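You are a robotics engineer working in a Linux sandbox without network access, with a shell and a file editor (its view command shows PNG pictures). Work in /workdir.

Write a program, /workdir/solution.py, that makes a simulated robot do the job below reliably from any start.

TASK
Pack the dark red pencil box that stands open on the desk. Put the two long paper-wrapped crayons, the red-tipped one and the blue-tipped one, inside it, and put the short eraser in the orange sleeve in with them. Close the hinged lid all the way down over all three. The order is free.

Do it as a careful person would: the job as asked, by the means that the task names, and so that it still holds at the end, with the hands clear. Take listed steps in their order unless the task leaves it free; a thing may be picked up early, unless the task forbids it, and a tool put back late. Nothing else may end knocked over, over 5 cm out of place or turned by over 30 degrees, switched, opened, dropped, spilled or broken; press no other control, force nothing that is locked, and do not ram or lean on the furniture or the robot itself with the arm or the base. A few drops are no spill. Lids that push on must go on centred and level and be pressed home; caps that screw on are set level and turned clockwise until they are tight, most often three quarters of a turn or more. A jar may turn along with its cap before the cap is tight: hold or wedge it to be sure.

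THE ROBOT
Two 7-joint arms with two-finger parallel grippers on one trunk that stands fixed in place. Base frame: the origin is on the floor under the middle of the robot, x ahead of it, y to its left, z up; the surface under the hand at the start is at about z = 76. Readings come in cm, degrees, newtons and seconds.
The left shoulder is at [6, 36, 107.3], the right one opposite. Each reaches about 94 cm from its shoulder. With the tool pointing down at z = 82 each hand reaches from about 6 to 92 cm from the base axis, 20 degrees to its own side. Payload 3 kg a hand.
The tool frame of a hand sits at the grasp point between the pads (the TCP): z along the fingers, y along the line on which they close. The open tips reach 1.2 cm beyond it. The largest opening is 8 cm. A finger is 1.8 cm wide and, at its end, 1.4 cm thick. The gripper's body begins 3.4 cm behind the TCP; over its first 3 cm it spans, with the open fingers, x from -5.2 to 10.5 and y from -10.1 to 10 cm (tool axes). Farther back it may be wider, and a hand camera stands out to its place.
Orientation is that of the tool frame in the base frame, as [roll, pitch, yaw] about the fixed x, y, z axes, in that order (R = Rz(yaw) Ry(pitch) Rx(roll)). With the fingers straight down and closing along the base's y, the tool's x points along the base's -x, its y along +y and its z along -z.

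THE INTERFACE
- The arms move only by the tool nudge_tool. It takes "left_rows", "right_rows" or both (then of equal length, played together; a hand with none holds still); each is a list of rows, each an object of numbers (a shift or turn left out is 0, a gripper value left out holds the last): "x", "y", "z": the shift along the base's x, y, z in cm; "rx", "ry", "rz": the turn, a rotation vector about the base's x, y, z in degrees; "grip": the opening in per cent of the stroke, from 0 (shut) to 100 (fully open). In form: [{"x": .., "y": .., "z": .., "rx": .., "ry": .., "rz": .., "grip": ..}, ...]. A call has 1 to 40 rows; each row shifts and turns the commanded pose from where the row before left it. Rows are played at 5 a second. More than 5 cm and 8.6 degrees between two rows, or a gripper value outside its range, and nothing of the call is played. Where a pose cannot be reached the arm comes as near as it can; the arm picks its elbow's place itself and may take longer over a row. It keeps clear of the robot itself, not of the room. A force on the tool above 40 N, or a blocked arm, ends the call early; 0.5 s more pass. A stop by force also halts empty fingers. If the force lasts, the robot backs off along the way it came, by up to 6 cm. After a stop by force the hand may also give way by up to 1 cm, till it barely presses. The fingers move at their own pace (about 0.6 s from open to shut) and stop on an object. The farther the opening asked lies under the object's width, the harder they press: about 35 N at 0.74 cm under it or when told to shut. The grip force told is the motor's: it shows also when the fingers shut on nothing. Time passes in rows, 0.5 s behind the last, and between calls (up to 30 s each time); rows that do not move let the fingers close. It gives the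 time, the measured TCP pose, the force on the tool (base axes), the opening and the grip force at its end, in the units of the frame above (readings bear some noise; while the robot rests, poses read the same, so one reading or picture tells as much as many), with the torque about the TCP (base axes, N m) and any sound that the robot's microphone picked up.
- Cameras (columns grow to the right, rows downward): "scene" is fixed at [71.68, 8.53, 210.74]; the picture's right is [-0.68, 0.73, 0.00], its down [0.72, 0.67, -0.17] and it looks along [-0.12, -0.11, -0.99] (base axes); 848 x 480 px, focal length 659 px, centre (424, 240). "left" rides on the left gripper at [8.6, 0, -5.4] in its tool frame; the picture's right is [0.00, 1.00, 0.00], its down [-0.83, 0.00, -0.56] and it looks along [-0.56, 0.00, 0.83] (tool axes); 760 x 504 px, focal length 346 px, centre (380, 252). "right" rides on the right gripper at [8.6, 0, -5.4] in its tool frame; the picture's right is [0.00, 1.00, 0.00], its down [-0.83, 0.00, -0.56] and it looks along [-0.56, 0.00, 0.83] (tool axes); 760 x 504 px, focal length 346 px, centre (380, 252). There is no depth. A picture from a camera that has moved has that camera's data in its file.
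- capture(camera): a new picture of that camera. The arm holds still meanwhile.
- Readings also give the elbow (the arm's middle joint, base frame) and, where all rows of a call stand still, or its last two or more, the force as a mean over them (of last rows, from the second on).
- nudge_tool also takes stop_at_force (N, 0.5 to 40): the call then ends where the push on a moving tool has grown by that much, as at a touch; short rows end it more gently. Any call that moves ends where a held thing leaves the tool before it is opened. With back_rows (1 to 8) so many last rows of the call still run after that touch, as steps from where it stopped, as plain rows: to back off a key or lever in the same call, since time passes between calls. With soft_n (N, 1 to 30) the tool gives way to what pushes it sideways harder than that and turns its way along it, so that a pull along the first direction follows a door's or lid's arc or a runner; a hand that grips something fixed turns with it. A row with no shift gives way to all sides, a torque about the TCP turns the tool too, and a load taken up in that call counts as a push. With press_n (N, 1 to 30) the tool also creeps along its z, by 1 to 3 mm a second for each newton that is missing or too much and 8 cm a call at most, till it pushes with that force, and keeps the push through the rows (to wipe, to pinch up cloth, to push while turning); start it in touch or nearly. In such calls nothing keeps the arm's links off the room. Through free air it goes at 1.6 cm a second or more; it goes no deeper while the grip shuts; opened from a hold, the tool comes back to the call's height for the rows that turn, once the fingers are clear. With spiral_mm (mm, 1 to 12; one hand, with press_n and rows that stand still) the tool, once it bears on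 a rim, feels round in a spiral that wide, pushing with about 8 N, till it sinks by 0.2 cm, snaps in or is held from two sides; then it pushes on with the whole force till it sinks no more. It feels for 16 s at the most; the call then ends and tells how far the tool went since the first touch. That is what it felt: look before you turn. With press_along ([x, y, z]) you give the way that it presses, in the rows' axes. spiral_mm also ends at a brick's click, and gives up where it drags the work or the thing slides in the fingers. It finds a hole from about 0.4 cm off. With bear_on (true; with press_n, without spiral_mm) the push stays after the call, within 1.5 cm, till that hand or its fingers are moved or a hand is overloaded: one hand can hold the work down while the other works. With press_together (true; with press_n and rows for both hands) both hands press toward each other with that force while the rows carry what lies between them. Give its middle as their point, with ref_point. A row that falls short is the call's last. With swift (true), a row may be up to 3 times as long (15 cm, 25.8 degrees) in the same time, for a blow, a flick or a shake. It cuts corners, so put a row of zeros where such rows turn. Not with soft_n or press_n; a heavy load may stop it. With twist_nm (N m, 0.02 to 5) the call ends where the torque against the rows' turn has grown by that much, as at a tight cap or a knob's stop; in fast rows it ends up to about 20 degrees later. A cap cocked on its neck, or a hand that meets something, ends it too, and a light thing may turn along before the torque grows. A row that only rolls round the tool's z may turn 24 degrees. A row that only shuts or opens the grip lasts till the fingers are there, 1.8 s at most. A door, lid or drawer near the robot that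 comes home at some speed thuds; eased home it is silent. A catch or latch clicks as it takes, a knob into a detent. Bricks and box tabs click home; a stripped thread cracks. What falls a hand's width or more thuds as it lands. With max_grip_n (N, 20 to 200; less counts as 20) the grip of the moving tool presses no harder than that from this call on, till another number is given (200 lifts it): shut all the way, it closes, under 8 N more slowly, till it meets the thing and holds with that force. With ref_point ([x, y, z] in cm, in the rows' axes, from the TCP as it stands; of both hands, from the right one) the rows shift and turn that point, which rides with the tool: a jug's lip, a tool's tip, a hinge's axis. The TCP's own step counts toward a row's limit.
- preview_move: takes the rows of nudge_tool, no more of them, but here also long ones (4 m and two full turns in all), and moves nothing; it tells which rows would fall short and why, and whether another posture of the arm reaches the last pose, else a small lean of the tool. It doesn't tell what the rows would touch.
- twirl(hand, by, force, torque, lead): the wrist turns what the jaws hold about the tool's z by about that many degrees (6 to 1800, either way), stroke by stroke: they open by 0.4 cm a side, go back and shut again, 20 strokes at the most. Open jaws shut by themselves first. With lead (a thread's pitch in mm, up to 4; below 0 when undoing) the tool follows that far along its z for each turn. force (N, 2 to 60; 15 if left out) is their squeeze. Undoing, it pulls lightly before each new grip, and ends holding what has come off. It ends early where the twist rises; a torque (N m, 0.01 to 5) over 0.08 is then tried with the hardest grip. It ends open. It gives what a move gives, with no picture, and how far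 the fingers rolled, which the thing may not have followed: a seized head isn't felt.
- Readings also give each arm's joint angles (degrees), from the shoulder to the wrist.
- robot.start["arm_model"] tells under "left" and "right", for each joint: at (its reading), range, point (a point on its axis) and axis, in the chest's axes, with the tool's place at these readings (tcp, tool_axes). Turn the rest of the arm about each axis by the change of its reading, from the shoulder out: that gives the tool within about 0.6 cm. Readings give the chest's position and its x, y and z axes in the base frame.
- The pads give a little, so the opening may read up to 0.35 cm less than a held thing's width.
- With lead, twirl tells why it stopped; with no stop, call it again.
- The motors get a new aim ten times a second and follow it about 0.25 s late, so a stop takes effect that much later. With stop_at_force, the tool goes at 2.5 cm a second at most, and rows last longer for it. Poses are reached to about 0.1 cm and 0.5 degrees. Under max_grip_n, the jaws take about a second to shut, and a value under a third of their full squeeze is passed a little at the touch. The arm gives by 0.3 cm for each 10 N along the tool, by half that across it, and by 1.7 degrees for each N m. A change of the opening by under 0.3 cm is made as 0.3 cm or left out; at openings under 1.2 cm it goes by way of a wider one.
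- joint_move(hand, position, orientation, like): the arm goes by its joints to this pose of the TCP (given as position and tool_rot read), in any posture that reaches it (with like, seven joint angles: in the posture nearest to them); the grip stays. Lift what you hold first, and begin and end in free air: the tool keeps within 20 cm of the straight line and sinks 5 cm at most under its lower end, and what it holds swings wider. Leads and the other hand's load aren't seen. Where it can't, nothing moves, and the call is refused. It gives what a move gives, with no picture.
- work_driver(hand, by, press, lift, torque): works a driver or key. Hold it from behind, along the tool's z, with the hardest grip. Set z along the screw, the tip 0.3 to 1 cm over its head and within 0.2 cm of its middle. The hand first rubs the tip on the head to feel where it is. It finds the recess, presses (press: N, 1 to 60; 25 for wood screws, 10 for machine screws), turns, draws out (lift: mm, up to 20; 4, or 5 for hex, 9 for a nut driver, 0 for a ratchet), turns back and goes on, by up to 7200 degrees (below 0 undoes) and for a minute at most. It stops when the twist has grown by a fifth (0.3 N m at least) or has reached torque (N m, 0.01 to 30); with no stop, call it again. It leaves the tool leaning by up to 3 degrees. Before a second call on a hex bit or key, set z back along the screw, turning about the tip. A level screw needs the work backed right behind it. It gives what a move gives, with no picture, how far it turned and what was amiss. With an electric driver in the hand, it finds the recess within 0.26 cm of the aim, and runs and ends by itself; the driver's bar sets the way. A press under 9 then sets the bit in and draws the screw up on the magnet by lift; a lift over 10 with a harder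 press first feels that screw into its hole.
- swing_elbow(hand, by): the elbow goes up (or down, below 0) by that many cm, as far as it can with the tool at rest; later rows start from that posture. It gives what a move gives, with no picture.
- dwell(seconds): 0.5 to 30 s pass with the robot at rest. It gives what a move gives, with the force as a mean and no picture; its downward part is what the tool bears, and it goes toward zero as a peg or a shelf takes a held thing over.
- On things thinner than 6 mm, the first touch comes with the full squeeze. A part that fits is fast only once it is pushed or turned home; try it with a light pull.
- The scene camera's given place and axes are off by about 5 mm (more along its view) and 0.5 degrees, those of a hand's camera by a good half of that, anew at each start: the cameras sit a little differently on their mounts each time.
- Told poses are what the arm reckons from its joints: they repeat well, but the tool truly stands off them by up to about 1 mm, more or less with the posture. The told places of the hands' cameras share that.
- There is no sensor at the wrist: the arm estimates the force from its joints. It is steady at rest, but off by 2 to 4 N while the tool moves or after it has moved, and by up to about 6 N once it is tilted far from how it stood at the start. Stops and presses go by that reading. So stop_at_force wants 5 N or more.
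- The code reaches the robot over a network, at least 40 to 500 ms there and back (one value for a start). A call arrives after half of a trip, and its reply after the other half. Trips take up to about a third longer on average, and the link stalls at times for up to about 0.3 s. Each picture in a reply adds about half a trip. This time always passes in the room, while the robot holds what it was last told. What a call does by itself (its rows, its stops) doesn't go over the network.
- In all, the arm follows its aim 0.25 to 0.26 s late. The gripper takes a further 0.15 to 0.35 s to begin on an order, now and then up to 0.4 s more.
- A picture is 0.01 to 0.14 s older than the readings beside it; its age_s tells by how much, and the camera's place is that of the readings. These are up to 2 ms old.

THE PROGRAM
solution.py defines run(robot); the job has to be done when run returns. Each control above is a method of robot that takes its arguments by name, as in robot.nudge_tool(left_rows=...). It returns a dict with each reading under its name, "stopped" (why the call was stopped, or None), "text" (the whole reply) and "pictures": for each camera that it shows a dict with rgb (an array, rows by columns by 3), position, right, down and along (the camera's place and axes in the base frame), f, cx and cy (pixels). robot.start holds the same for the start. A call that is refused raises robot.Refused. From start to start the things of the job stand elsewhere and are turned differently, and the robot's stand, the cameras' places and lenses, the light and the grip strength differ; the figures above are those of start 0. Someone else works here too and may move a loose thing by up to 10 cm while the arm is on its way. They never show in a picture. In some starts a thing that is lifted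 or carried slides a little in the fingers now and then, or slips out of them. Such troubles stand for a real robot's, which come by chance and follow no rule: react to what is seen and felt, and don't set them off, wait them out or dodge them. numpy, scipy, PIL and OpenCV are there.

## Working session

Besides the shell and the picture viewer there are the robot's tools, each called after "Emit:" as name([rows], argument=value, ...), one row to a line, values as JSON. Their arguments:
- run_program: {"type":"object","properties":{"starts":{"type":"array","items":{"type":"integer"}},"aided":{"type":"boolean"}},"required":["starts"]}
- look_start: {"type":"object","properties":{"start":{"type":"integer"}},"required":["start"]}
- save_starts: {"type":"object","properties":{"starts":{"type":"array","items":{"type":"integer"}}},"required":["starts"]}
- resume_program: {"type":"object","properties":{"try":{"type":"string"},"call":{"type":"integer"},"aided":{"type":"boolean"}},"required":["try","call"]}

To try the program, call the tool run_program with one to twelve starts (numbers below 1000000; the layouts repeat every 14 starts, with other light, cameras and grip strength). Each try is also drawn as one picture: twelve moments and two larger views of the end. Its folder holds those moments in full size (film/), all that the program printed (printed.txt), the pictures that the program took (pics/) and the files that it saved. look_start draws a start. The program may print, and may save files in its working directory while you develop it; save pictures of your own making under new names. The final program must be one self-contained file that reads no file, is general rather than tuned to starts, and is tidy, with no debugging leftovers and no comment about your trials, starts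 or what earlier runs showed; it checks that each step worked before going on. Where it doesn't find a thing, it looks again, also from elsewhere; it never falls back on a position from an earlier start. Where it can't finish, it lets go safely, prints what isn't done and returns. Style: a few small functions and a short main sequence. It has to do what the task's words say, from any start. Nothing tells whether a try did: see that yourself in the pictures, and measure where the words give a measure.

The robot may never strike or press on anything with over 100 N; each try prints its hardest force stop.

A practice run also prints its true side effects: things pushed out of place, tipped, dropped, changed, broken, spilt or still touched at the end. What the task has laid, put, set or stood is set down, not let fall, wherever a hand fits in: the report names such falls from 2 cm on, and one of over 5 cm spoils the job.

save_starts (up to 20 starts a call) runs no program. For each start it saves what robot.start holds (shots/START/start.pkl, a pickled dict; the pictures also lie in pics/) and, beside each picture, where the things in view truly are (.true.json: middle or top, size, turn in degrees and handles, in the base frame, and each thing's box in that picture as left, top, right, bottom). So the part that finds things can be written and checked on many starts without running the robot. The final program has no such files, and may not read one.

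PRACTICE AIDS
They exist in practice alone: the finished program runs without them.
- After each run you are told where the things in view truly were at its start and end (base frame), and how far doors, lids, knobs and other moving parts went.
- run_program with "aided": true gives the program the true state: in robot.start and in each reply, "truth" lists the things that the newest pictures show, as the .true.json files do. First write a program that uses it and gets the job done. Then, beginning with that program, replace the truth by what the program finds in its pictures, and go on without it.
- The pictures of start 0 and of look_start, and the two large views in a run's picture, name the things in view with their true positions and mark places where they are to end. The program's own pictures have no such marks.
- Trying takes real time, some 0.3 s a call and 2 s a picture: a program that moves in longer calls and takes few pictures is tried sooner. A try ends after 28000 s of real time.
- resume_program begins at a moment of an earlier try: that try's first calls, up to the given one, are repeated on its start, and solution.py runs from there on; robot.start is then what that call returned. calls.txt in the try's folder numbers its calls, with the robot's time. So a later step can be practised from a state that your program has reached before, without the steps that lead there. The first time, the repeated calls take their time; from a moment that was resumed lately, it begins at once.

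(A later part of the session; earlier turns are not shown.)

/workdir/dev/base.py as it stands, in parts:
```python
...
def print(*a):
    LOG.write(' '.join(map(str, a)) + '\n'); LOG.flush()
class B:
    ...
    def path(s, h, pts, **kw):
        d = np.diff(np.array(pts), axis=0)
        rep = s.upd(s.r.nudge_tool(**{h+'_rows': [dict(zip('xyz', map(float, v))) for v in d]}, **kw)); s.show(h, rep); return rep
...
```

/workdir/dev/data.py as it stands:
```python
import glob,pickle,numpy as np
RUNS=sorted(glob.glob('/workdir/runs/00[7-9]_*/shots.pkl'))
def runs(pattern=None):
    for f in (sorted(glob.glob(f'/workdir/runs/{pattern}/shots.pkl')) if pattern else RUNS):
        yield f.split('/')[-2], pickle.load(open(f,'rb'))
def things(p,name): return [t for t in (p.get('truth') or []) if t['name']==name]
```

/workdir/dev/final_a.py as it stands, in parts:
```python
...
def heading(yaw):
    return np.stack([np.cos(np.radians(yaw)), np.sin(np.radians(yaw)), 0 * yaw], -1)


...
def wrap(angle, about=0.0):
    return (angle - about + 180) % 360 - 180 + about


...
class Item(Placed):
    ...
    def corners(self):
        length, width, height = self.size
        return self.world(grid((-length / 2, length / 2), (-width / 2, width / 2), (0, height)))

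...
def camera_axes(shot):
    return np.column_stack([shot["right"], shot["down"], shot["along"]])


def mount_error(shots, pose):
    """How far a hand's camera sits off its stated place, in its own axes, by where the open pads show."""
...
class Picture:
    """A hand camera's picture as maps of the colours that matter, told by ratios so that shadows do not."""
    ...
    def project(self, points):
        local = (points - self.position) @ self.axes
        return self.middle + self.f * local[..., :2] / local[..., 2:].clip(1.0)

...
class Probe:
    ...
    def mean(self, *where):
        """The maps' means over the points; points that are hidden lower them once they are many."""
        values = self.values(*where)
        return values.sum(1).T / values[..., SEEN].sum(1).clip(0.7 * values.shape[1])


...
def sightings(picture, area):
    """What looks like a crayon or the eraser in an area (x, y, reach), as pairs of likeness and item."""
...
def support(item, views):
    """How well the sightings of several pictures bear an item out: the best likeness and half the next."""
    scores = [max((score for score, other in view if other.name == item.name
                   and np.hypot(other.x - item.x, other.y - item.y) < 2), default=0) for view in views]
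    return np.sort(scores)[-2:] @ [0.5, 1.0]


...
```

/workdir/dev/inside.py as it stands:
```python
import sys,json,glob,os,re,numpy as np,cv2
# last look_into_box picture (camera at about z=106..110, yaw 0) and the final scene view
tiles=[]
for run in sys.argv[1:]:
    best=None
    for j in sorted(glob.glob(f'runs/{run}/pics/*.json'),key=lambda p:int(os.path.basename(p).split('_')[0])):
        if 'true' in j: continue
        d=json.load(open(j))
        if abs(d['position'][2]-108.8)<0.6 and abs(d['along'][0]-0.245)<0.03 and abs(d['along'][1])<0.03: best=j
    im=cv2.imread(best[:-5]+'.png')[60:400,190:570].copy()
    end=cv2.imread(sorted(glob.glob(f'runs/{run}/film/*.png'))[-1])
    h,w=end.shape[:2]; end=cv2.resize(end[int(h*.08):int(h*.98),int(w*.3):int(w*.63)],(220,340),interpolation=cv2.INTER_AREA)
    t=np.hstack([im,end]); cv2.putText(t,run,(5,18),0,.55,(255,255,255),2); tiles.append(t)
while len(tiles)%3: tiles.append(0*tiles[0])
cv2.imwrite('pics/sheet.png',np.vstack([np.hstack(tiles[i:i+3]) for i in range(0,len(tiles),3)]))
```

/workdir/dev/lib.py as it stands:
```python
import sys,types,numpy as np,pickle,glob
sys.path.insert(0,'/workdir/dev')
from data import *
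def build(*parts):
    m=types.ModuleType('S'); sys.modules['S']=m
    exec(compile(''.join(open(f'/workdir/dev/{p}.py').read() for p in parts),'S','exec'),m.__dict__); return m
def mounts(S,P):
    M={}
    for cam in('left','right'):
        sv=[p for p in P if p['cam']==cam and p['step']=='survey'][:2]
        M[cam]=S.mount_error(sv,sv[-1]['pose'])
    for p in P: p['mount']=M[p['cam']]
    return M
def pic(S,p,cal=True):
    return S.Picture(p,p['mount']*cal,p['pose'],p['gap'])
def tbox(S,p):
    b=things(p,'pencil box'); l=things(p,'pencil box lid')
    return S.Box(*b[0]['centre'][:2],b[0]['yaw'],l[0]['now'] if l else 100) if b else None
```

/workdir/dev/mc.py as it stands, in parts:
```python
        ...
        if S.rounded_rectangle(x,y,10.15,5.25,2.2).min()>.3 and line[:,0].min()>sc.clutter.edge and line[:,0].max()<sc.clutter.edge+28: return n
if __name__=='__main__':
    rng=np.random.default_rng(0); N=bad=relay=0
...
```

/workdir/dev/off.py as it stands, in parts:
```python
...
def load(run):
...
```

View /workdir/pics/sheet.png

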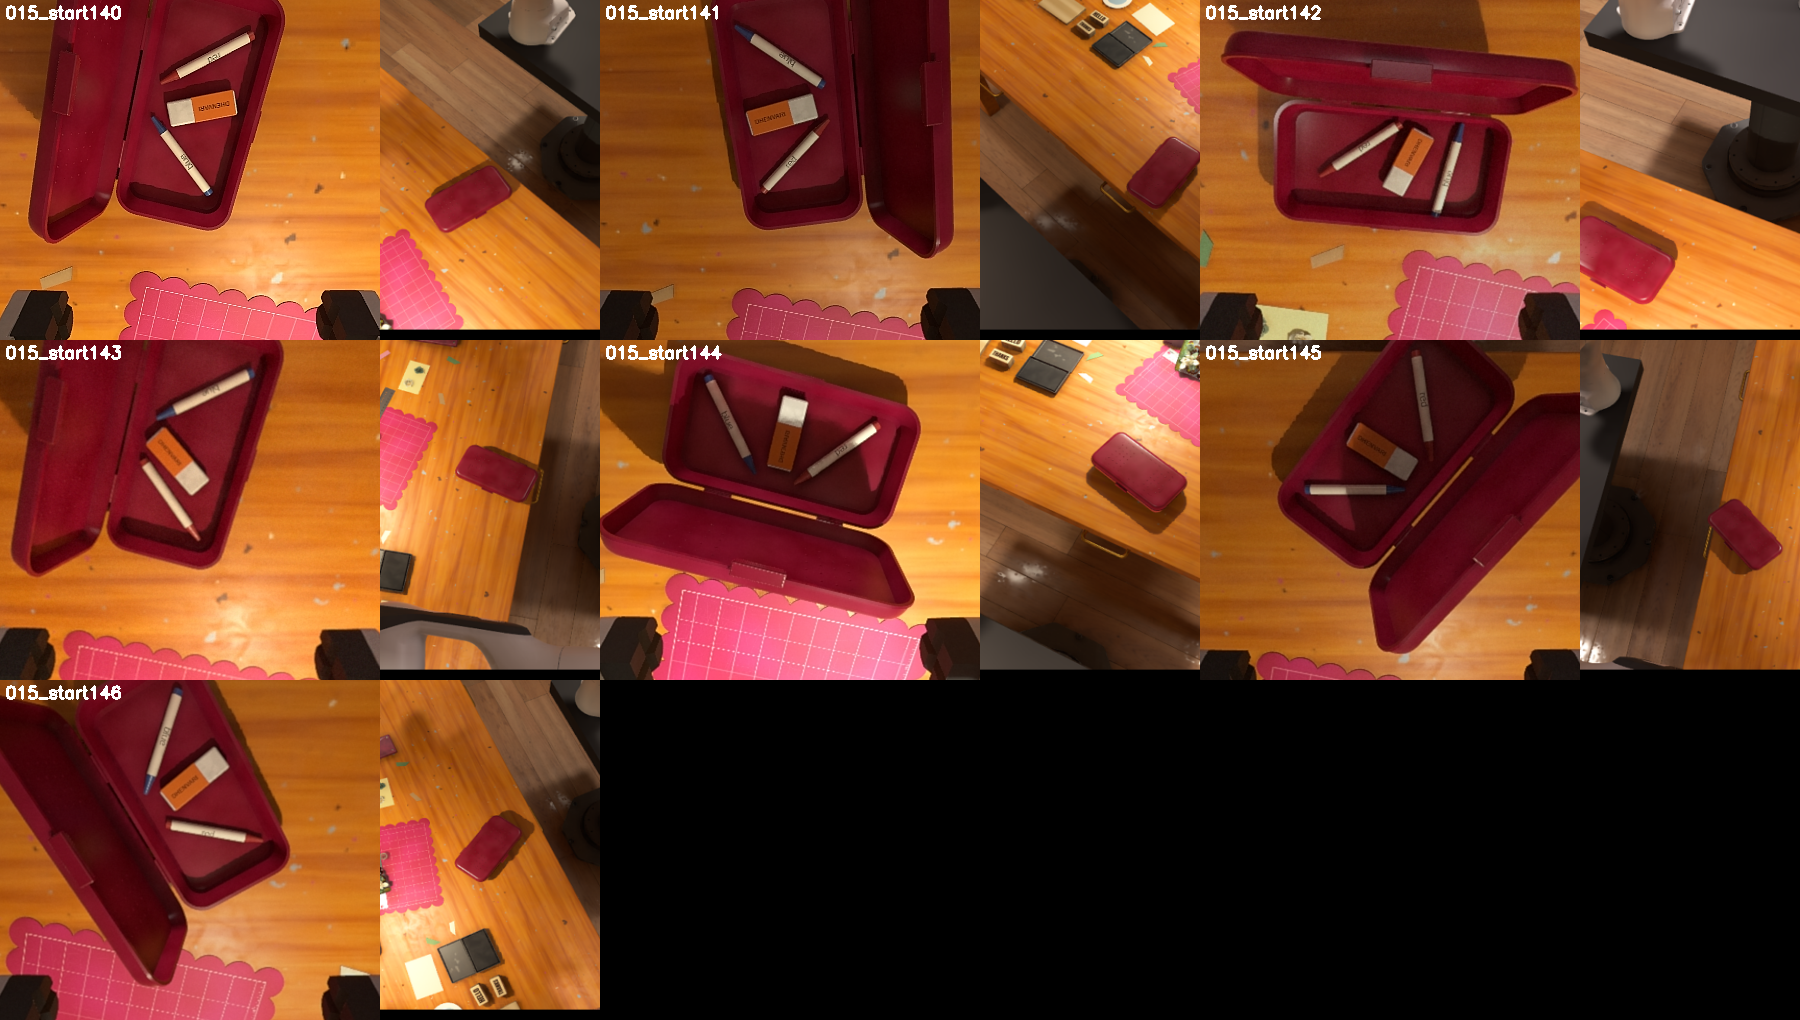

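Emit:
run_program(starts=[147,148,149,150,151,152,153])

```text
start 147: the program ran to its end; ended at 371 s after 180 calls; force stops 0; side effects: none; picture: runs/016_start147/film.png
truly, at the start (base frame, cm): crayon middle [67.5, 19.5, 76.4], turned -66.0 degrees; pencil box middle [60.8, -4.3, 77.7], turned -8.0 degrees; crayon middle [63.5, 32.7, 76.4], turned 79.0 degrees; eraser middle [54.3, -34.8, 76.6], turned 97.0 degrees; pencil box lid middle [61.9, 3.4, 84.7], turned to 100.0 degrees (shut 0.0, open 100.0); hole press lever middle [81.6, -41.0, 89.5], turned to -0.0 degrees (shut 0.0, open 30.0); chipboard scrap middle [85.1, 23.9, 76.1], turned -105.0 degrees; ink pad middle [84.0, 33.0, 76.8], turned -90.0 degrees; chipboard scrap middle [78.2, -32.9, 76.1], turned -20.0 degrees; rubber stamp middle [80.0, 44.0, 77.4], turned -90.0 degrees; chipboard scrap middle [91.6, 25.3, 76.1], turned -40.0 degrees; chipboard scrap middle [79.0, -20.1, 76.1], turned -65.0 degrees; hole press pin middle [86.5, -41.0, 83.0], slid to -0.0 (shut 0.0, open 2.2); rubber stamp middle [85.5, 44.0, 77.4], turned -85.0 degrees; self-adhesive rose middle [87.0, -28.0, 76.6], turned -16.0 degrees; hole press middle [85.3, -41.0, 81.0], turned -90.0 degrees
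truly, at the end (base frame, cm): pencil box middle [60.8, -4.4, 77.7], turned -7.0 degrees; pencil box lid middle [60.8, -4.5, 80.6], turned to -0.0 degrees (shut 0.0, open 100.0); hole press lever middle [81.6, -41.0, 89.5], turned to -0.0 degrees (shut 0.0, open 30.0); rubber stamp middle [80.0, 44.0, 77.4], turned -90.0 degrees; hole press pin middle [86.5, -41.0, 83.0], slid to -0.0 (shut 0.0, open 2.2); wooden plaque middle [81.5, 56.0, 76.6], turned -87.0 degrees; rubber stamp middle [85.5, 44.0, 77.4], turned -85.0 degrees; embosser bed middle [87.5, -62.8, 79.8], slid to 0.0 (shut 0.0, open 12.0); sanding block middle [81.0, 70.0, 77.5], turned 0.0 degrees; hole press middle [85.3, -41.0, 81.0], turned -90.0 degrees; embosser roller middle [87.5, -69.0, 82.0], turned to -0.0 degrees (shut 0.0, open 360.0); chipboard scrap middle [78.2, -32.9, 76.1], turned -20.0 degrees; ink pad middle [84.0, 33.0, 76.8], turned -90.0 degrees
truly, parts that move: pencil box lid turns from 0 (shut) to 100 (open) degrees: 100 at the start, -0 to 100 on the way, -0 at the end; hole press lever turns from 0 (shut) to 30 (open) degrees: -0 at the start, -0 to -0 on the way, -0 at the end; hole press pin slides from 0 (shut) to 22 (open) mm: -0 at the start, -0 to -0 on the way, -0 at the end; embosser crank turns from 0 (shut) to 720 (open) degrees: 0 at the start, 0 to 0 on the way, 0 at the end; embosser bed slides from 0 (shut) to 120 (open) mm: 0 at the start, 0 to 0 on the way, 0 at the end; embosser roller turns from 0 (shut) to 360 (open) degrees: -0 at the start, -0 to -0 on the way, -0 at the end; middle desk drawer slides from 0 (shut) to 320 (open) mm: 0 at the start, 0 to 0 on the way, 0 at the end; left desk drawer slides from 0 (shut) to 320 (open) mm: 0 at the start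, 0 to 0 on the way, 0 at the end
Done: both crayons and the eraser are in the box, and its lid is shut.

start 148: the program ran to its end; ended at 449 s after 223 calls; force stops 0; side effects: none; picture: runs/016_start148/film.png
truly, at the start (base frame, cm): crayon middle [54.4, 44.6, 76.4], turned 56.0 degrees; pencil box middle [59.6, 6.8, 77.7], turned 179.0 degrees; crayon middle [49.1, 23.8, 76.4], turned 117.0 degrees; eraser middle [64.2, -33.4, 76.6], turned -143.0 degrees; pencil box lid middle [59.4, -1.0, 84.7], turned to 100.0 degrees (shut 0.0, open 100.0); hole press lever middle [76.6, -36.0, 89.5], turned to -0.0 degrees (shut 0.0, open 30.0); chipboard scrap middle [74.0, -15.1, 76.1], turned -65.0 degrees; chipboard scrap middle [73.2, -27.9, 76.1], turned -20.0 degrees; self-adhesive rose middle [82.0, -23.0, 76.6], turned -16.0 degrees; hole press pin middle [81.5, -36.0, 83.0], slid to -0.0 (shut 0.0, open 2.2); self-adhesive rose middle [84.0, -18.5, 76.6], turned -53.0 degrees; waxed backing card middle [83.0, -20.7, 76.0], turned -98.0 degrees; rubber stamp middle [75.0, 49.0, 77.4], turned -90.0 degrees; ink pad middle [79.0, 38.0, 76.8], turned -90.0 degrees; hole press middle [80.3, -36.0, 81.0], turned -90.0 degrees; rubber stamp middle [80.5, 49.0, 77.4], turned -85.0 degrees
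truly, at the end (base frame, cm): pencil box middle [59.7, 6.8, 77.7], turned 179.0 degrees; pencil box lid middle [59.7, 6.8, 80.6], turned to -0.0 degrees (shut 0.0, open 100.0); embosser crank middle [74.3, -64.0, 87.2], turned to 0.0 degrees (shut 0.0, open 720.0); hole press lever middle [76.6, -36.0, 89.5], turned to -0.0 degrees (shut 0.0, open 30.0); rubber stamp middle [75.0, 49.0, 77.4], turned -90.0 degrees; embosser roller middle [82.5, -64.0, 82.0], turned to -0.0 degrees (shut 0.0, open 360.0); hole press pin middle [81.5, -36.0, 83.0], slid to -0.0 (shut 0.0, open 2.2); embosser bed middle [82.5, -57.8, 79.8], slid to 0.0 (shut 0.0, open 12.0); wooden plaque middle [76.5, 61.0, 76.6], turned -87.0 degrees; rubber stamp middle [80.5, 49.0, 77.4], turned -85.0 degrees; ink pad middle [79.0, 38.0, 76.8], turned -90.0 degrees; embossing press middle [82.5, -64.0, 81.1], turned -90.0 degrees; hole press middle [80.3, -36.0, 81.0], turned -90.0 degrees; sanding block middle [76.0, 75.0, 77.5], turned 0.0 degrees; paint dauber middle [88.5, 61.0, 80.1], turned -90.0 degrees; chipboard scrap middle [73.2, -27.9, 76.1], turned -20.0 degrees
truly, parts that move: pencil box lid turns from 0 (shut) to 100 (open) degrees: 100 at the start, -0 to 100 on the way, -0 at the end; hole press lever turns from 0 (shut) to 30 (open) degrees: -0 at the start, -0 to -0 on the way, -0 at the end; hole press pin slides from 0 (shut) to 22 (open) mm: -0 at the start, -0 to -0 on the way, -0 at the end; embosser crank turns from 0 (shut) to 720 (open) degrees: 0 at the start, 0 to 0 on the way, 0 at the end; embosser bed slides from 0 (shut) to 120 (open) mm: 0 at the start, 0 to 0 on the way, 0 at the end; embosser roller turns from 0 (shut) to 360 (open) degrees: -0 at the start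, -0 to -0 on the way, -0 at the end; left desk drawer slides from 0 (shut) to 320 (open) mm: 0 at the start, 0 to 0 on the way, 0 at the end; middle desk drawer slides from 0 (shut) to 320 (open) mm: 0 at the start, 0 to 0 on the way, 0 at the end
Setback: the blue crayon is not between the fingers
Setback: the left hand did not get where it was sent (stopped in row 9 (left hand): the held thing left the tool; the commanded pose is now the measured one)
Setback: the right hand did not get where it was sent (stopped in row 4 (right hand): the held thing left the tool; the commanded pose is now the measured one)
Done: both crayons and the eraser are in the box, and its lid is shut.

start 149: the program ran to its end; ended at 404 s after 200 calls; force stops 0; side effects: none; picture: runs/016_start149/film.png
truly, at the start (base frame, cm): crayon middle [56.4, 2.2, 76.4], turned 18.0 degrees; pencil box middle [61.4, -15.4, 77.7], turned 168.0 degrees; crayon middle [57.2, 18.5, 76.4], turned -165.0 degrees; eraser middle [59.4, -39.0, 76.6], turned -71.0 degrees; pencil box lid middle [59.8, -23.0, 84.7], turned to 100.0 degrees (shut 0.0, open 100.0); hole press lever middle [81.6, -46.0, 89.5], turned to -0.0 degrees (shut 0.0, open 30.0); chipboard scrap middle [78.2, -37.9, 76.1], turned -20.0 degrees; chipboard scrap middle [79.0, -25.1, 76.1], turned -65.0 degrees; chipboard scrap middle [85.1, 18.9, 76.1], turned -105.0 degrees
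truly, at the end (base frame, cm): pencil box middle [61.5, -15.4, 77.7], turned 169.0 degrees; pencil box lid middle [61.5, -15.4, 80.6], turned to -0.0 degrees (shut 0.0, open 100.0); hole press lever middle [81.6, -46.0, 89.5], turned to -0.0 degrees (shut 0.0, open 30.0); embosser crank middle [79.3, -74.0, 87.2], turned to 0.0 degrees (shut 0.0, open 720.0); hole press pin middle [86.5, -46.0, 83.0], slid to -0.0 (shut 0.0, open 2.2); wooden plaque middle [81.5, 51.0, 76.6], turned -87.0 degrees; rubber stamp middle [80.0, 39.0, 77.4], turned -90.0 degrees; sanding block middle [81.0, 65.0, 77.5], turned 0.0 degrees; chipboard scrap middle [78.2, -37.9, 76.1], turned -20.0 degrees; hole press middle [85.3, -46.0, 81.0], turned -90.0 degrees; rubber stamp middle [85.5, 39.0, 77.4], turned -85.0 degrees; embosser bed middle [87.5, -67.8, 79.8], slid to 0.0 (shut 0.0, open 12.0); embosser roller middle [87.5, -74.0, 82.0], turned to -0.0 degrees (shut 0.0, open 360.0)
truly, parts that move: pencil box lid turns from 0 (shut) to 100 (open) degrees: 100 at the start, -0 to 100 on the way, -0 at the end; hole press lever turns from 0 (shut) to 30 (open) degrees: -0 at the start, -0 to -0 on the way, -0 at the end; hole press pin slides from 0 (shut) to 22 (open) mm: -0 at the start, -0 to -0 on the way, -0 at the end; embosser crank turns from 0 (shut) to 720 (open) degrees: 0 at the start, 0 to 0 on the way, 0 at the end; embosser bed slides from 0 (shut) to 120 (open) mm: 0 at the start, 0 to 0 on the way, 0 at the end; embosser roller turns from 0 (shut) to 360 (open) degrees: -0 at the start, -0 to -0 on the way, -0 at the end; middle desk drawer slides from 0 (shut) to 320 (open) mm: 0 at the start, 0 to 0 on the way, 0 at the end; left desk drawer slides from 0 (shut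) to 320 (open) mm: 0 at the start, 0 to 0 on the way, 0 at the end
Setback: the blue crayon is no longer where it was
Done: both crayons and the eraser are in the box, and its lid is shut.

start 150: the program ran to its end; ended at 358 s after 179 calls; force stops 0; side effects: none; picture: runs/016_start150/film.png
truly, at the start (base frame, cm): crayon middle [56.8, 34.8, 76.4], turned 98.0 degrees; pencil box middle [51.3, 13.7, 77.7], turned 107.0 degrees; crayon middle [45.7, 30.6, 76.4], turned -165.0 degrees; eraser middle [43.2, -9.5, 76.6], turned 58.0 degrees; pencil box lid middle [43.8, 11.5, 84.7], turned to 100.0 degrees (shut 0.0, open 100.0); rubber stamp middle [70.0, 44.0, 77.4], turned -90.0 degrees; pink craft mat middle [80.8, 0.0, 76.1], turned -103.0 degrees; sequin pot lid middle [84.3, -4.9, 77.8], turned -90.0 degrees; wooden plaque middle [71.5, 56.0, 76.6], turned -87.0 degrees; chipboard scrap middle [69.0, -20.1, 76.1], turned -65.0 degrees; rubber stamp middle [75.5, 44.0, 77.4], turned -85.0 degrees; sequin pot middle [84.3, -4.9, 76.9], turned -90.0 degrees; ink pad middle [74.0, 33.0, 76.8], turned -90.0 degrees; decorated letter frame middle [92.2, -0.3, 83.0], turned -84.0 degrees; steel ruler middle [87.2, -5.3, 76.3], turned -103.0 degrees; chipboard scrap middle [75.1, 23.9, 76.1], turned -105.0 degrees
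truly, at the end (base frame, cm): pencil box middle [51.4, 13.7, 77.7], turned 107.0 degrees; pencil box lid middle [51.4, 13.7, 80.6], turned to -0.0 degrees (shut 0.0, open 100.0); hole press lever middle [71.6, -41.0, 89.5], turned to -0.0 degrees (shut 0.0, open 30.0); embosser crank middle [69.3, -69.0, 87.2], turned to 0.0 degrees (shut 0.0, open 720.0); hole press pin middle [76.5, -41.0, 83.0], slid to -0.0 (shut 0.0, open 2.2); rubber stamp middle [70.0, 44.0, 77.4], turned -90.0 degrees; wooden plaque middle [71.5, 56.0, 76.6], turned -87.0 degrees; embosser bed middle [77.5, -62.8, 79.8], slid to 0.0 (shut 0.0, open 12.0); rubber stamp middle [75.5, 44.0, 77.4], turned -85.0 degrees; embosser roller middle [77.5, -69.0, 82.0], turned to -0.0 degrees (shut 0.0, open 360.0); hole press middle [75.2, -41.0, 81.0], turned -90.0 degrees; sanding block middle [71.0, 70.0, 77.5], turned 0.0 degrees; paint dauber middle [83.5, 56.0, 80.1], turned -90.0 degrees; embossing press middle [77.5, -69.0, 81.1], turned -90.0 degrees; chipboard scrap middle [68.2, -33.0, 76.1], turned -20.0 degrees; ink pad middle [74.0, 33.0, 76.8], turned -90.0 degrees
truly, parts that move: pencil box lid turns from 0 (shut) to 100 (open) degrees: 100 at the start, -0 to 100 on the way, -0 at the end; hole press lever turns from 0 (shut) to 30 (open) degrees: -0 at the start, -0 to -0 on the way, -0 at the end; hole press pin slides from 0 (shut) to 22 (open) mm: -0 at the start, -0 to -0 on the way, -0 at the end; embosser crank turns from 0 (shut) to 720 (open) degrees: 0 at the start, 0 to 0 on the way, 0 at the end; embosser bed slides from 0 (shut) to 120 (open) mm: 0 at the start, 0 to 0 on the way, 0 at the end; embosser roller turns from 0 (shut) to 360 (open) degrees: -0 at the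 start, -0 to -0 on the way, -0 at the end; middle desk drawer slides from 0 (shut) to 320 (open) mm: 0 at the start, 0 to 0 on the way, 0 at the end; left desk drawer slides from 0 (shut) to 320 (open) mm: 0 at the start, 0 to 0 on the way, 0 at the end
Done: both crayons and the eraser are in the box, and its lid is shut.

start 151: the program ran to its end; ended at 458 s after 235 calls; force stops 0; side effects: none; picture: runs/016_start151/film.png
truly, at the start (base frame, cm): crayon middle [72.4, 32.3, 76.4], turned 100.0 degrees; pencil box middle [59.9, -3.6, 77.7], turned 11.0 degrees; crayon middle [52.0, 30.1, 76.4], turned 67.0 degrees; eraser middle [69.3, -42.6, 76.6], turned 127.0 degrees; pencil box lid middle [58.5, 4.1, 84.7], turned to 100.0 degrees (shut 0.0, open 100.0); hole press lever middle [81.6, -41.0, 89.5], turned to -0.0 degrees (shut 0.0, open 30.0)
truly, at the end (base frame, cm): pencil box middle [60.1, -3.7, 77.7], turned 10.0 degrees; pencil box lid middle [60.1, -3.7, 80.6], turned to -0.0 degrees (shut 0.0, open 100.0); hole press lever middle [81.6, -41.0, 89.5], turned to -0.0 degrees (shut 0.0, open 30.0); rubber stamp middle [80.0, 44.0, 77.4], turned -90.0 degrees; hole press pin middle [86.5, -41.0, 83.0], slid to -0.0 (shut 0.0, open 2.2); wooden plaque middle [81.5, 56.0, 76.6], turned -87.0 degrees; rubber stamp middle [85.5, 44.0, 77.4], turned -85.0 degrees; embosser bed middle [87.5, -62.8, 79.8], slid to 0.0 (shut 0.0, open 12.0); hole press middle [85.3, -41.0, 81.0], turned -90.0 degrees; embosser roller middle [87.5, -69.0, 82.0], turned to -0.0 degrees (shut 0.0, open 360.0); sanding block middle [81.0, 70.0, 77.5], turned 0.0 degrees; chipboard scrap middle [78.2, -32.9, 76.1], turned -20.0 degrees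; ink pad middle [84.0, 33.0, 76.8], turned -90.0 degrees
truly, parts that move: pencil box lid turns from 0 (shut) to 100 (open) degrees: 100 at the start, -0 to 100 on the way, -0 at the end; hole press lever turns from 0 (shut) to 30 (open) degrees: -0 at the start, -0 to -0 on the way, -0 at the end; embosser crank turns from 0 (shut) to 720 (open) degrees: 0 at the start, 0 to 0 on the way, 0 at the end; hole press pin slides from 0 (shut) to 22 (open) mm: -0 at the start, -0 to -0 on the way, -0 at the end; embosser bed slides from 0 (shut) to 120 (open) mm: 0 at the start, 0 to 0 on the way, 0 at the end; embosser roller turns from 0 (shut) to 360 (open) degrees: -0 at the start, -0 to -0 on the way, -0 at the end; middle desk drawer slides from 0 (shut) to 320 (open) mm: 0 at the start, 0 to 0 on the way, 0 at the end; left desk drawer slides from 0 (shut) to 320 (open) mm: 0 at the start, 0 to 0 on the way, 0 at the end
Setback: the red crayon is no longer where it was
Setback: not to be seen: eraser
Done: both crayons and the eraser are in the box, and its lid is shut.

start 152: the program ran to its end; ended at 332 s after 179 calls; force stops 0; side effects: none; picture: runs/016_start152/film.png
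truly, at the start (base frame, cm): crayon middle [47.2, 26.8, 76.4], turned -106.0 degrees; pencil box middle [62.4, -19.2, 77.7], turned -88.0 degrees; crayon middle [61.9, 15.2, 76.4], turned -151.0 degrees; eraser middle [65.5, -42.9, 76.6], turned -101.0 degrees; pencil box lid middle [70.2, -19.0, 84.7], turned to 100.0 degrees (shut 0.0, open 100.0); hole press lever middle [76.6, -41.0, 89.5], turned to -0.0 degrees (shut 0.0, open 30.0); chipboard scrap middle [73.2, -32.9, 76.1], turned -20.0 degrees; chipboard scrap middle [80.1, 23.9, 76.1], turned -105.0 degrees; hole press pin middle [81.5, -41.0, 83.0], slid to -0.0 (shut 0.0, open 2.2); chipboard scrap middle [74.0, -20.1, 76.1], turned -65.0 degrees
truly, at the end (base frame, cm): pencil box middle [62.6, -19.4, 77.7], turned -89.0 degrees; pencil box lid middle [62.6, -19.4, 80.6], turned to -0.0 degrees (shut 0.0, open 100.0); hole press lever middle [76.6, -41.0, 89.5], turned to -0.0 degrees (shut 0.0, open 30.0); embosser crank middle [74.3, -69.0, 87.2], turned to 0.0 degrees (shut 0.0, open 720.0); hole press pin middle [81.5, -41.0, 83.0], slid to -0.0 (shut 0.0, open 2.2); rubber stamp middle [75.0, 44.0, 77.4], turned -90.0 degrees; wooden plaque middle [76.5, 56.0, 76.6], turned -87.0 degrees; embosser bed middle [82.5, -62.8, 79.8], slid to 0.0 (shut 0.0, open 12.0); rubber stamp middle [80.5, 44.0, 77.4], turned -85.0 degrees; embosser roller middle [82.5, -69.0, 82.0], turned to -0.0 degrees (shut 0.0, open 360.0); hole press middle [80.3, -41.0, 81.0], turned -90.0 degrees; sanding block middle [76.0, 70.0, 77.5], turned 0.0 degrees; chipboard scrap middle [73.2, -32.9, 76.1], turned -20.0 degrees; ink pad middle [79.0, 33.0, 76.8], turned -90.0 degrees; embossing press middle [82.5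, -69.0, 81.1], turned -90.0 degrees; paint dauber middle [88.5, 56.0, 80.1], turned -90.0 degrees
truly, parts that move: pencil box lid turns from 0 (shut) to 100 (open) degrees: 100 at the start, -0 to 100 on the way, -0 at the end; hole press lever turns from 0 (shut) to 30 (open) degrees: -0 at the start, -0 to -0 on the way, -0 at the end; hole press pin slides from 0 (shut) to 22 (open) mm: -0 at the start, -0 to -0 on the way, -0 at the end; embosser crank turns from 0 (shut) to 720 (open) degrees: 0 at the start, 0 to 0 on the way, 0 at the end; embosser bed slides from 0 (shut) to 120 (open) mm: 0 at the start, 0 to 0 on the way, 0 at the end; embosser roller turns from 0 (shut) to 360 (open) degrees: -0 at the start, -0 to -0 on the way, -0 at the end; roller yoke slides from 0 (shut) to 3 (open) mm: -0 at the start, -0 to -0 on the way, -0 at the end
Done: both crayons and the eraser are in the box, and its lid is shut.

start 153: the program ran to its end; ended at 370 s after 179 calls; force stops 0; side effects: none; picture: runs/016_start153/film.png
truly, at the start (base frame, cm): crayon middle [62.7, 28.5, 76.4], turned 56.0 degrees; pencil box middle [52.5, -4.3, 77.7], turned -130.0 degrees; crayon middle [59.7, 39.8, 76.4], turned -170.0 degrees; eraser middle [62.2, -25.9, 76.6], turned 124.0 degrees; pencil box lid middle [58.5, -9.3, 84.7], turned to 100.0 degrees (shut 0.0, open 100.0); hole press lever middle [76.6, -36.0, 89.5], turned to -0.0 degrees (shut 0.0, open 30.0); chipboard scrap middle [74.0, -15.1, 76.1], turned -65.0 degrees; chipboard scrap middle [73.2, -28.0, 76.1], turned -20.0 degrees; hole press pin middle [81.5, -36.0, 83.0], slid to -0.0 (shut 0.0, open 2.2); self-adhesive rose middle [82.0, -23.0, 76.6], turned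 -16.0 degrees; waxed backing card middle [83.0, -20.8, 76.0], turned -98.0 degrees; self-adhesive rose middle [84.0, -18.5, 76.6], turned -53.0 degrees; hole press middle [80.2, -36.0, 81.0], turned -90.0 degrees; ink pad middle [79.0, 38.0, 76.8], turned -90.0 degrees; rubber stamp middle [75.0, 49.0, 77.4], turned -90.0 degrees; chipboard scrap middle [80.1, 28.9, 76.1], turned -105.0 degrees
truly, at the end (base frame, cm): pencil box middle [52.6, -4.5, 77.7], turned -130.0 degrees; pencil box lid middle [52.6, -4.5, 80.6], turned to -0.0 degrees (shut 0.0, open 100.0); embosser crank middle [74.3, -64.0, 87.2], turned to 0.0 degrees (shut 0.0, open 720.0); hole press lever middle [76.6, -36.0, 89.5], turned to -0.0 degrees (shut 0.0, open 30.0); rubber stamp middle [75.0, 49.0, 77.4], turned -90.0 degrees; embosser roller middle [82.5, -64.0, 82.0], turned to -0.0 degrees (shut 0.0, open 360.0); hole press pin middle [81.5, -36.0, 83.0], slid to -0.0 (shut 0.0, open 2.2); embosser bed middle [82.5, -57.8, 79.8], slid to 0.0 (shut 0.0, open 12.0); wooden plaque middle [76.5, 61.0, 76.6], turned -87.0 degrees; rubber stamp middle [80.5, 49.0, 77.4], turned -85.0 degrees; ink pad middle [79.0, 38.0, 76.8], turned -90.0 degrees; embossing press middle [82.5, -64.0, 81.1], turned -90.0 degrees; hole press middle [80.2, -36.0, 81.0], turned -90.0 degrees; sanding block middle [76.0, 75.0, 77.5], turned 0.0 degrees; paint dauber middle [88.5, 61.0, 80.1], turned -90.0 degrees; chipboard scrap middle [73.2, -28.0, 76.1], turned -20.0 degrees
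truly, parts that move: pencil box lid turns from 0 (shut) to 100 (open) degrees: 100 at the start, -0 to 100 on the way, -0 at the end; hole press lever turns from 0 (shut) to 30 (open) degrees: -0 at the start, -0 to -0 on the way, -0 at the end; hole press pin slides from 0 (shut) to 22 (open) mm: -0 at the start, -0 to -0 on the way, -0 at the end; embosser crank turns from 0 (shut) to 720 (open) degrees: 0 at the start, 0 to 0 on the way, 0 at the end; roller yoke slides from 0 (shut) to 3 (open) mm: -0 at the start, -0 to -0 on the way, -0 at the end; embosser bed slides from 0 (shut) to 120 (open) mm: 0 at the start, 0 to 0 on the way, 0 at the end; embosser roller turns from 0 (shut) to 360 (open) degrees: -0 at the start, -0 to -0 on the way, -0 at the end; middle desk drawer slides from 0 (shut) to 320 (open) mm: 0 at the start, 0 to 0 on the way, 0 at the end
Done: both crayons and the eraser are in the box, and its lid is shut.
```

```bash
cd /workdir; python3 dev/inside.py 016_start1{47,48,49,50,51,52,53}
```

```text
(no output)
```

View /workdir/pics/sheet.png

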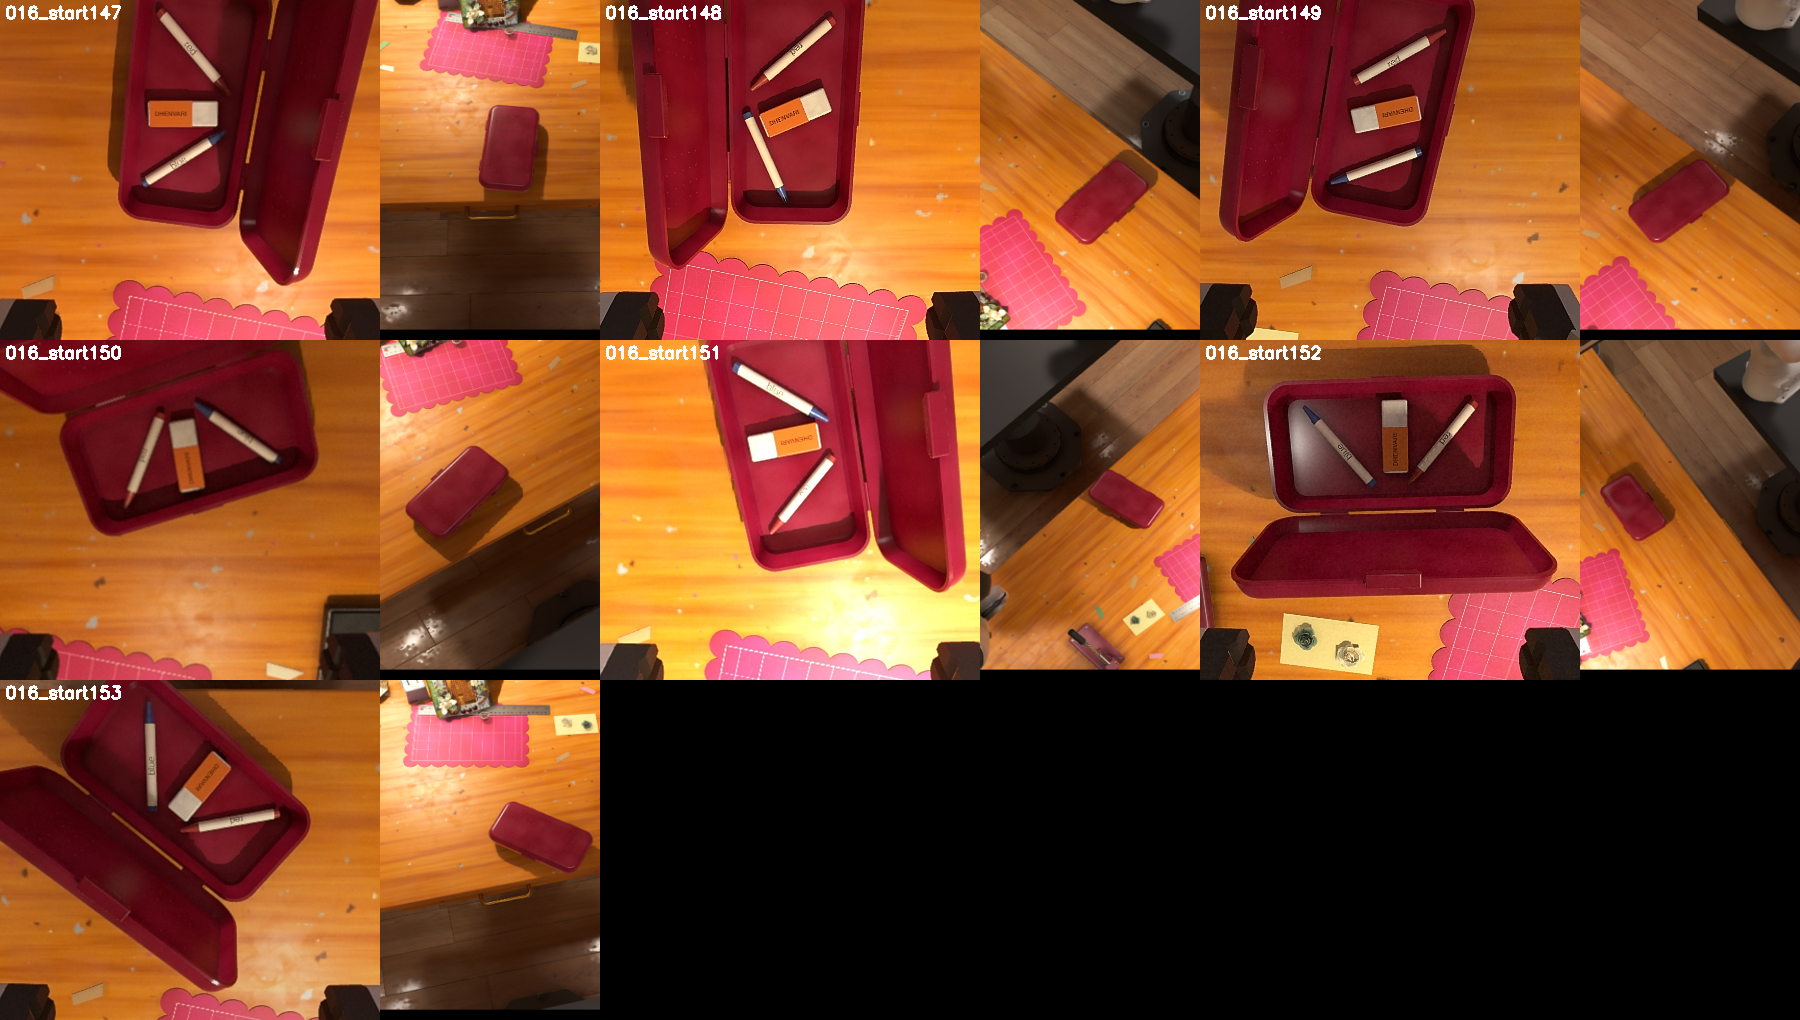

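```bash
cd /workdir; cat > dev/replay.py <<'E'
import sys; sys.path.insert(0,'/workdir/dev')
from lib import *
import cv2,glob,os,json
from scipy.spatial.transform import Rotation
np.set_printoptions(precision=1,suppress=True,linewidth=170)
S=build('p1_head','p2_see','p3_plan','p4_act')
CAM=np.array([[0,1,0],[-.83,0,-.56],[-.56,0,.83]]); CAM=CAM/np.linalg.norm(CAM,axis=1,keepdims=True)
def shots(run):
    out=[]
    for j in sorted(glob.glob(f'/workdir/runs/{run}/pics/*.json'),key=lambda p:int(os.path.basename(p).split('_')[0])):
        b=os.path.basename(j)[:-5]; n,cam=b.split('_')[:2]
        if 'true' in j or cam=='scene' or int(n)==0: continue
        d={k:np.array(v) for k,v in json.load(open(j)).items()}; d['file']=j[:-5]+'.png'; d['cam']=cam; d['n']=int(n)
        R=S.camera_axes(d)@CAM
        pos=d['position']-R@[8.6,0,-5.4]; yaw=np.degrees(np.arctan2(-R[0,1],R[1,1]))
        d['pose']=np.r_[pos,yaw,np.degrees(np.arctan2(R[:,2]@S.heading(yaw),-R[2,2]))]
        out.append(d)
    return out
def rgb(d): return dict(d,rgb=cv2.imread(d['file'])[...,::-1])
def surveys(run):
    groups=[];prev=False
    for d in shots(run):
        high=d['pose'][2]>109 or (abs(d['pose'][2]-101)<.6 and d['pose'][4]<-17)
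        if high:
            if not prev: groups.append([])
            groups[-1].append(d)
        prev=high and d['pose'][2]>109
    return groups
def pictures(g):
    g=[rgb(d) for d in g]; m={}
    for cam in S.SIDE:
        sv=[d for d in g if d['cam']==cam and d['pose'][2]>109]; m[cam]=S.mount_error(sv,sv[-1]['pose'])
    return [S.Picture(d,m[d['cam']],d['pose'],8) for d in g]
def report(run):
    lines=[]
    for g in surveys(run):
        if g[-1]['pose'][2]>109: continue
        ps=pictures(g); views=[S.sightings(p,(60,p.position[1],42)) for p in ps]; s=f"{run} n{g[0]['n']:3d} x{len(g):2d} "
        for name in S.SIZES:
            r=sorted(((S.support(it,views),sc,it) for v in views for sc,it in v if it.name==name),key=lambda t:(-t[0],-t[1]))
            if not r: s+=f' {name[:3]} none'; continue
            b=r[0][2]; other=[t for t in r if np.hypot(t[2].x-b.x,t[2].y-b.y)>4]
            s+=f" | {name[:3]} {r[0][0]:.2f} ({b.x:.0f},{b.y:.0f}) next {other[0][0] if other else 0:.2f}"
        lines.append(s)
    return '\n'.join(lines)
if __name__=='__main__':
    from multiprocessing import Pool
    for t in Pool(4).map(report,sys.argv[1:]): print(t)
E
nproc; time python3 dev/replay.py 016_start151 016_start148 016_start150 015_start145
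```

```text
2
016_start151 n  3 x15  | red 1.48 (73,32) next 0.41 | blu 1.50 (52,30) next 0.00 | era 1.10 (69,-43) next 0.61
016_start151 n 41 x 7  | red 1.46 (66,35) next 0.42 | blu 1.50 (52,30) next 0.00 | era 0.56 (84,44) next 0.50
016_start151 n 88 x15  | red 1.35 (63,-2) next 0.62 | blu 1.50 (52,30) next 0.00 | era 1.08 (69,-43) next 0.60
016_start151 n144 x 7  | red 1.04 (63,-2) next 0.46 | blu 1.29 (55,-4) next 0.00 | era 0.77 (69,-43) next 0.57
016_start151 n157 x15  | red 1.36 (63,-2) next 1.11 | blu 1.36 (55,-4) next 0.00 | era 1.06 (69,-43) next 0.58
016_start151 n210 x 7  | red 1.10 (63,-2) next 0.84 | blu 1.28 (55,-4) next 0.00 | era 0.71 (59,-4) next 0.56
016_start148 n  3 x15  | red 1.49 (54,44) next 0.60 | blu 1.50 (49,24) next 0.00 | era 1.15 (64,-33) next 0.60
016_start148 n 62 x 7  | red 1.50 (54,7) next 0.57 | blu 1.50 (49,24) next 0.00 | era 0.96 (64,-33) next 0.55
016_start148 n 94 x 7  | red 1.50 (54,7) next 0.70 | blu 1.50 (58,22) next 0.00 | era 0.97 (64,-33) next 0.56
016_start148 n127 x 7  | red 1.50 (54,7) next 0.58 | blu 1.50 (64,4) next 0.00 | era 0.99 (64,-34) next 0.55
016_start148 n158 x 7  | red 1.50 (54,7) next 0.59 | blu 1.50 (64,4) next 0.00 | era 1.03 (64,-33) next 0.54
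016_start148 n198 x 7  | red 1.50 (54,7) next 0.57 | blu 1.50 (64,4) next 0.00 | era 1.50 (60,6) next 0.56
016_start150 n  3 x15  | red 1.47 (57,35) next 0.65 | blu 1.50 (46,31) next 0.00 | era 1.43 (43,-10) next 0.57
016_start150 n 62 x 7  | red 1.48 (51,10) next 0.61 | blu 1.50 (46,30) next 0.00 | era 1.37 (43,-10) next 0.49
016_start150 n106 x 7  | red 1.48 (51,10) next 0.57 | blu 1.50 (50,18) next 0.39 | era 1.41 (43,-10) next 0.45
016_start150 n148 x 7  | red 1.48 (51,10) next 0.64 | blu 1.50 (50,18) next 0.47 | era 1.50 (52,13) next 0.48
015_start145 n  3 x15  | red 1.48 (68,34) next 0.41 | blu 1.45 (60,22) next 0.00 | era 1.40 (54,-28) next 0.57
015_start145 n 65 x 7  | red 1.42 (54,-0) next 0.28 | blu 1.46 (60,21) next 0.36 | era 1.42 (54,-28) next 0.65
015_start145 n 90 x 7  | red 1.42 (54,-0) next 0.30 | blu 1.44 (54,21) next 0.30 | era 1.41 (54,-28) next 0.64
015_start145 n134 x 7  | red 1.41 (54,-0) next 0.39 | blu 1.47 (61,-7) next 0.33 | era 1.39 (54,-28) next 0.63
015_start145 n175 x 7  | red 1.42 (54,-0) next 0.46 | blu 1.44 (61,-7) next 0.44 | era 1.50 (58,-4) next 0.63
real	1m17.085s
user	2m17.385s
sys	0m1.413s
```

```bash
cd /workdir; cat > /tmp/t2.py <<'E'
import sys; sys.path.insert(0,'/workdir/dev')
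from replay import *
run=sys.argv[1]; n=int(sys.argv[2])
g=[g for g in surveys(run) if g[0]['n']==n][0]
ps=pictures(g); views=[S.sightings(p,(60,p.position[1],42)) for p in ps]
tiles=[]
for d,p,v in zip(g,ps,views):
    im=cv2.imread(d['file'])
    for sc,it in v:
        if sc>.35:
            px=np.int32(p.project(it.corners())); c=px.mean(0).astype(int)
            cv2.putText(im,f'{it.name[:3]}{sc:.2f}',(int(c[0])+15,int(c[1])),0,.7,(255,0,0),2); print(d['n'],d['cam'],it.name,round(sc,2),round(it.x,1),round(it.y,1),round(S.wrap(it.yaw)))
    cv2.putText(im,f"{d['n']} {d['cam']}",(5,25),0,.8,(255,255,255),2)
    tiles.append(im)
sel=[int(i) for i in sys.argv[3].split(',')]
tiles=[tiles[i] for i in sel]
while len(tiles)%2: tiles.append(0*tiles[0])
cv2.imwrite('/workdir/pics/sheet.png',np.vstack([np.hstack(tiles[i:i+2]) for i in range(0,len(tiles),2)]))
E
python3 /tmp/t2.py 016_start151 157 8,9,11,12,13,14
```

```text
158 right eraser 0.77 69.1 -42.6 128
158 right eraser 0.44 69.7 -42.5 127
158 right eraser 0.36 69.5 -42.8 146
162 right red crayon 0.68 62.5 -1.9 141
162 right red crayon 0.55 55.2 -4.3 59
162 right red crayon 0.54 55.2 -4.2 58
162 right red crayon 0.54 55.2 -4.3 59
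164 left red crayon 0.95 62.9 -2.4 141
164 left blue crayon 0.63 54.2 -6.1 -117
165 right blue crayon 0.78 54.8 -4.2 61
165 right red crayon 0.67 62.6 -1.9 140
165 right eraser 0.51 69.4 -42.5 127
167 left eraser 0.4 84.8 40.7 58
167 left eraser 0.44 75.8 34.3 62
167 left eraser 0.42 78.6 43.8 57
167 left eraser 0.45 75.9 35.9 -68
168 right blue crayon 0.92 55.2 -4.0 61
168 right red crayon 0.79 63.1 -1.7 140
168 right eraser 0.5 69.2 -42.6 128
168 right eraser 0.4 68.3 -42.6 130
171 right blue crayon 0.9 55.1 -4.1 61
171 right red crayon 0.82 62.9 -1.8 139
171 right eraser 0.5 69.3 -42.6 127
171 right eraser 0.36 53.0 -9.7 64
173 left red crayon 0.83 54.9 -5.4 61
173 left red crayon 0.44 65.3 -3.7 142
174 right blue crayon 0.89 55.2 -4.2 61
174 right red crayon 0.75 63.1 -1.9 141
174 right eraser 0.58 69.4 -42.6 126
174 right eraser 0.35 68.6 -42.2 129
177 left red crayon 0.35 77.8 34.1 -89
177 left eraser 0.41 84.1 43.9 -58
177 left eraser 0.39 84.3 47.1 -67
178 right eraser 0.47 69.1 -42.6 129
180 right blue crayon 0.74 55.1 -4.3 63
180 right red crayon 0.61 63.0 -2.1 141
180 right eraser 0.35 79.2 25.7 31
```

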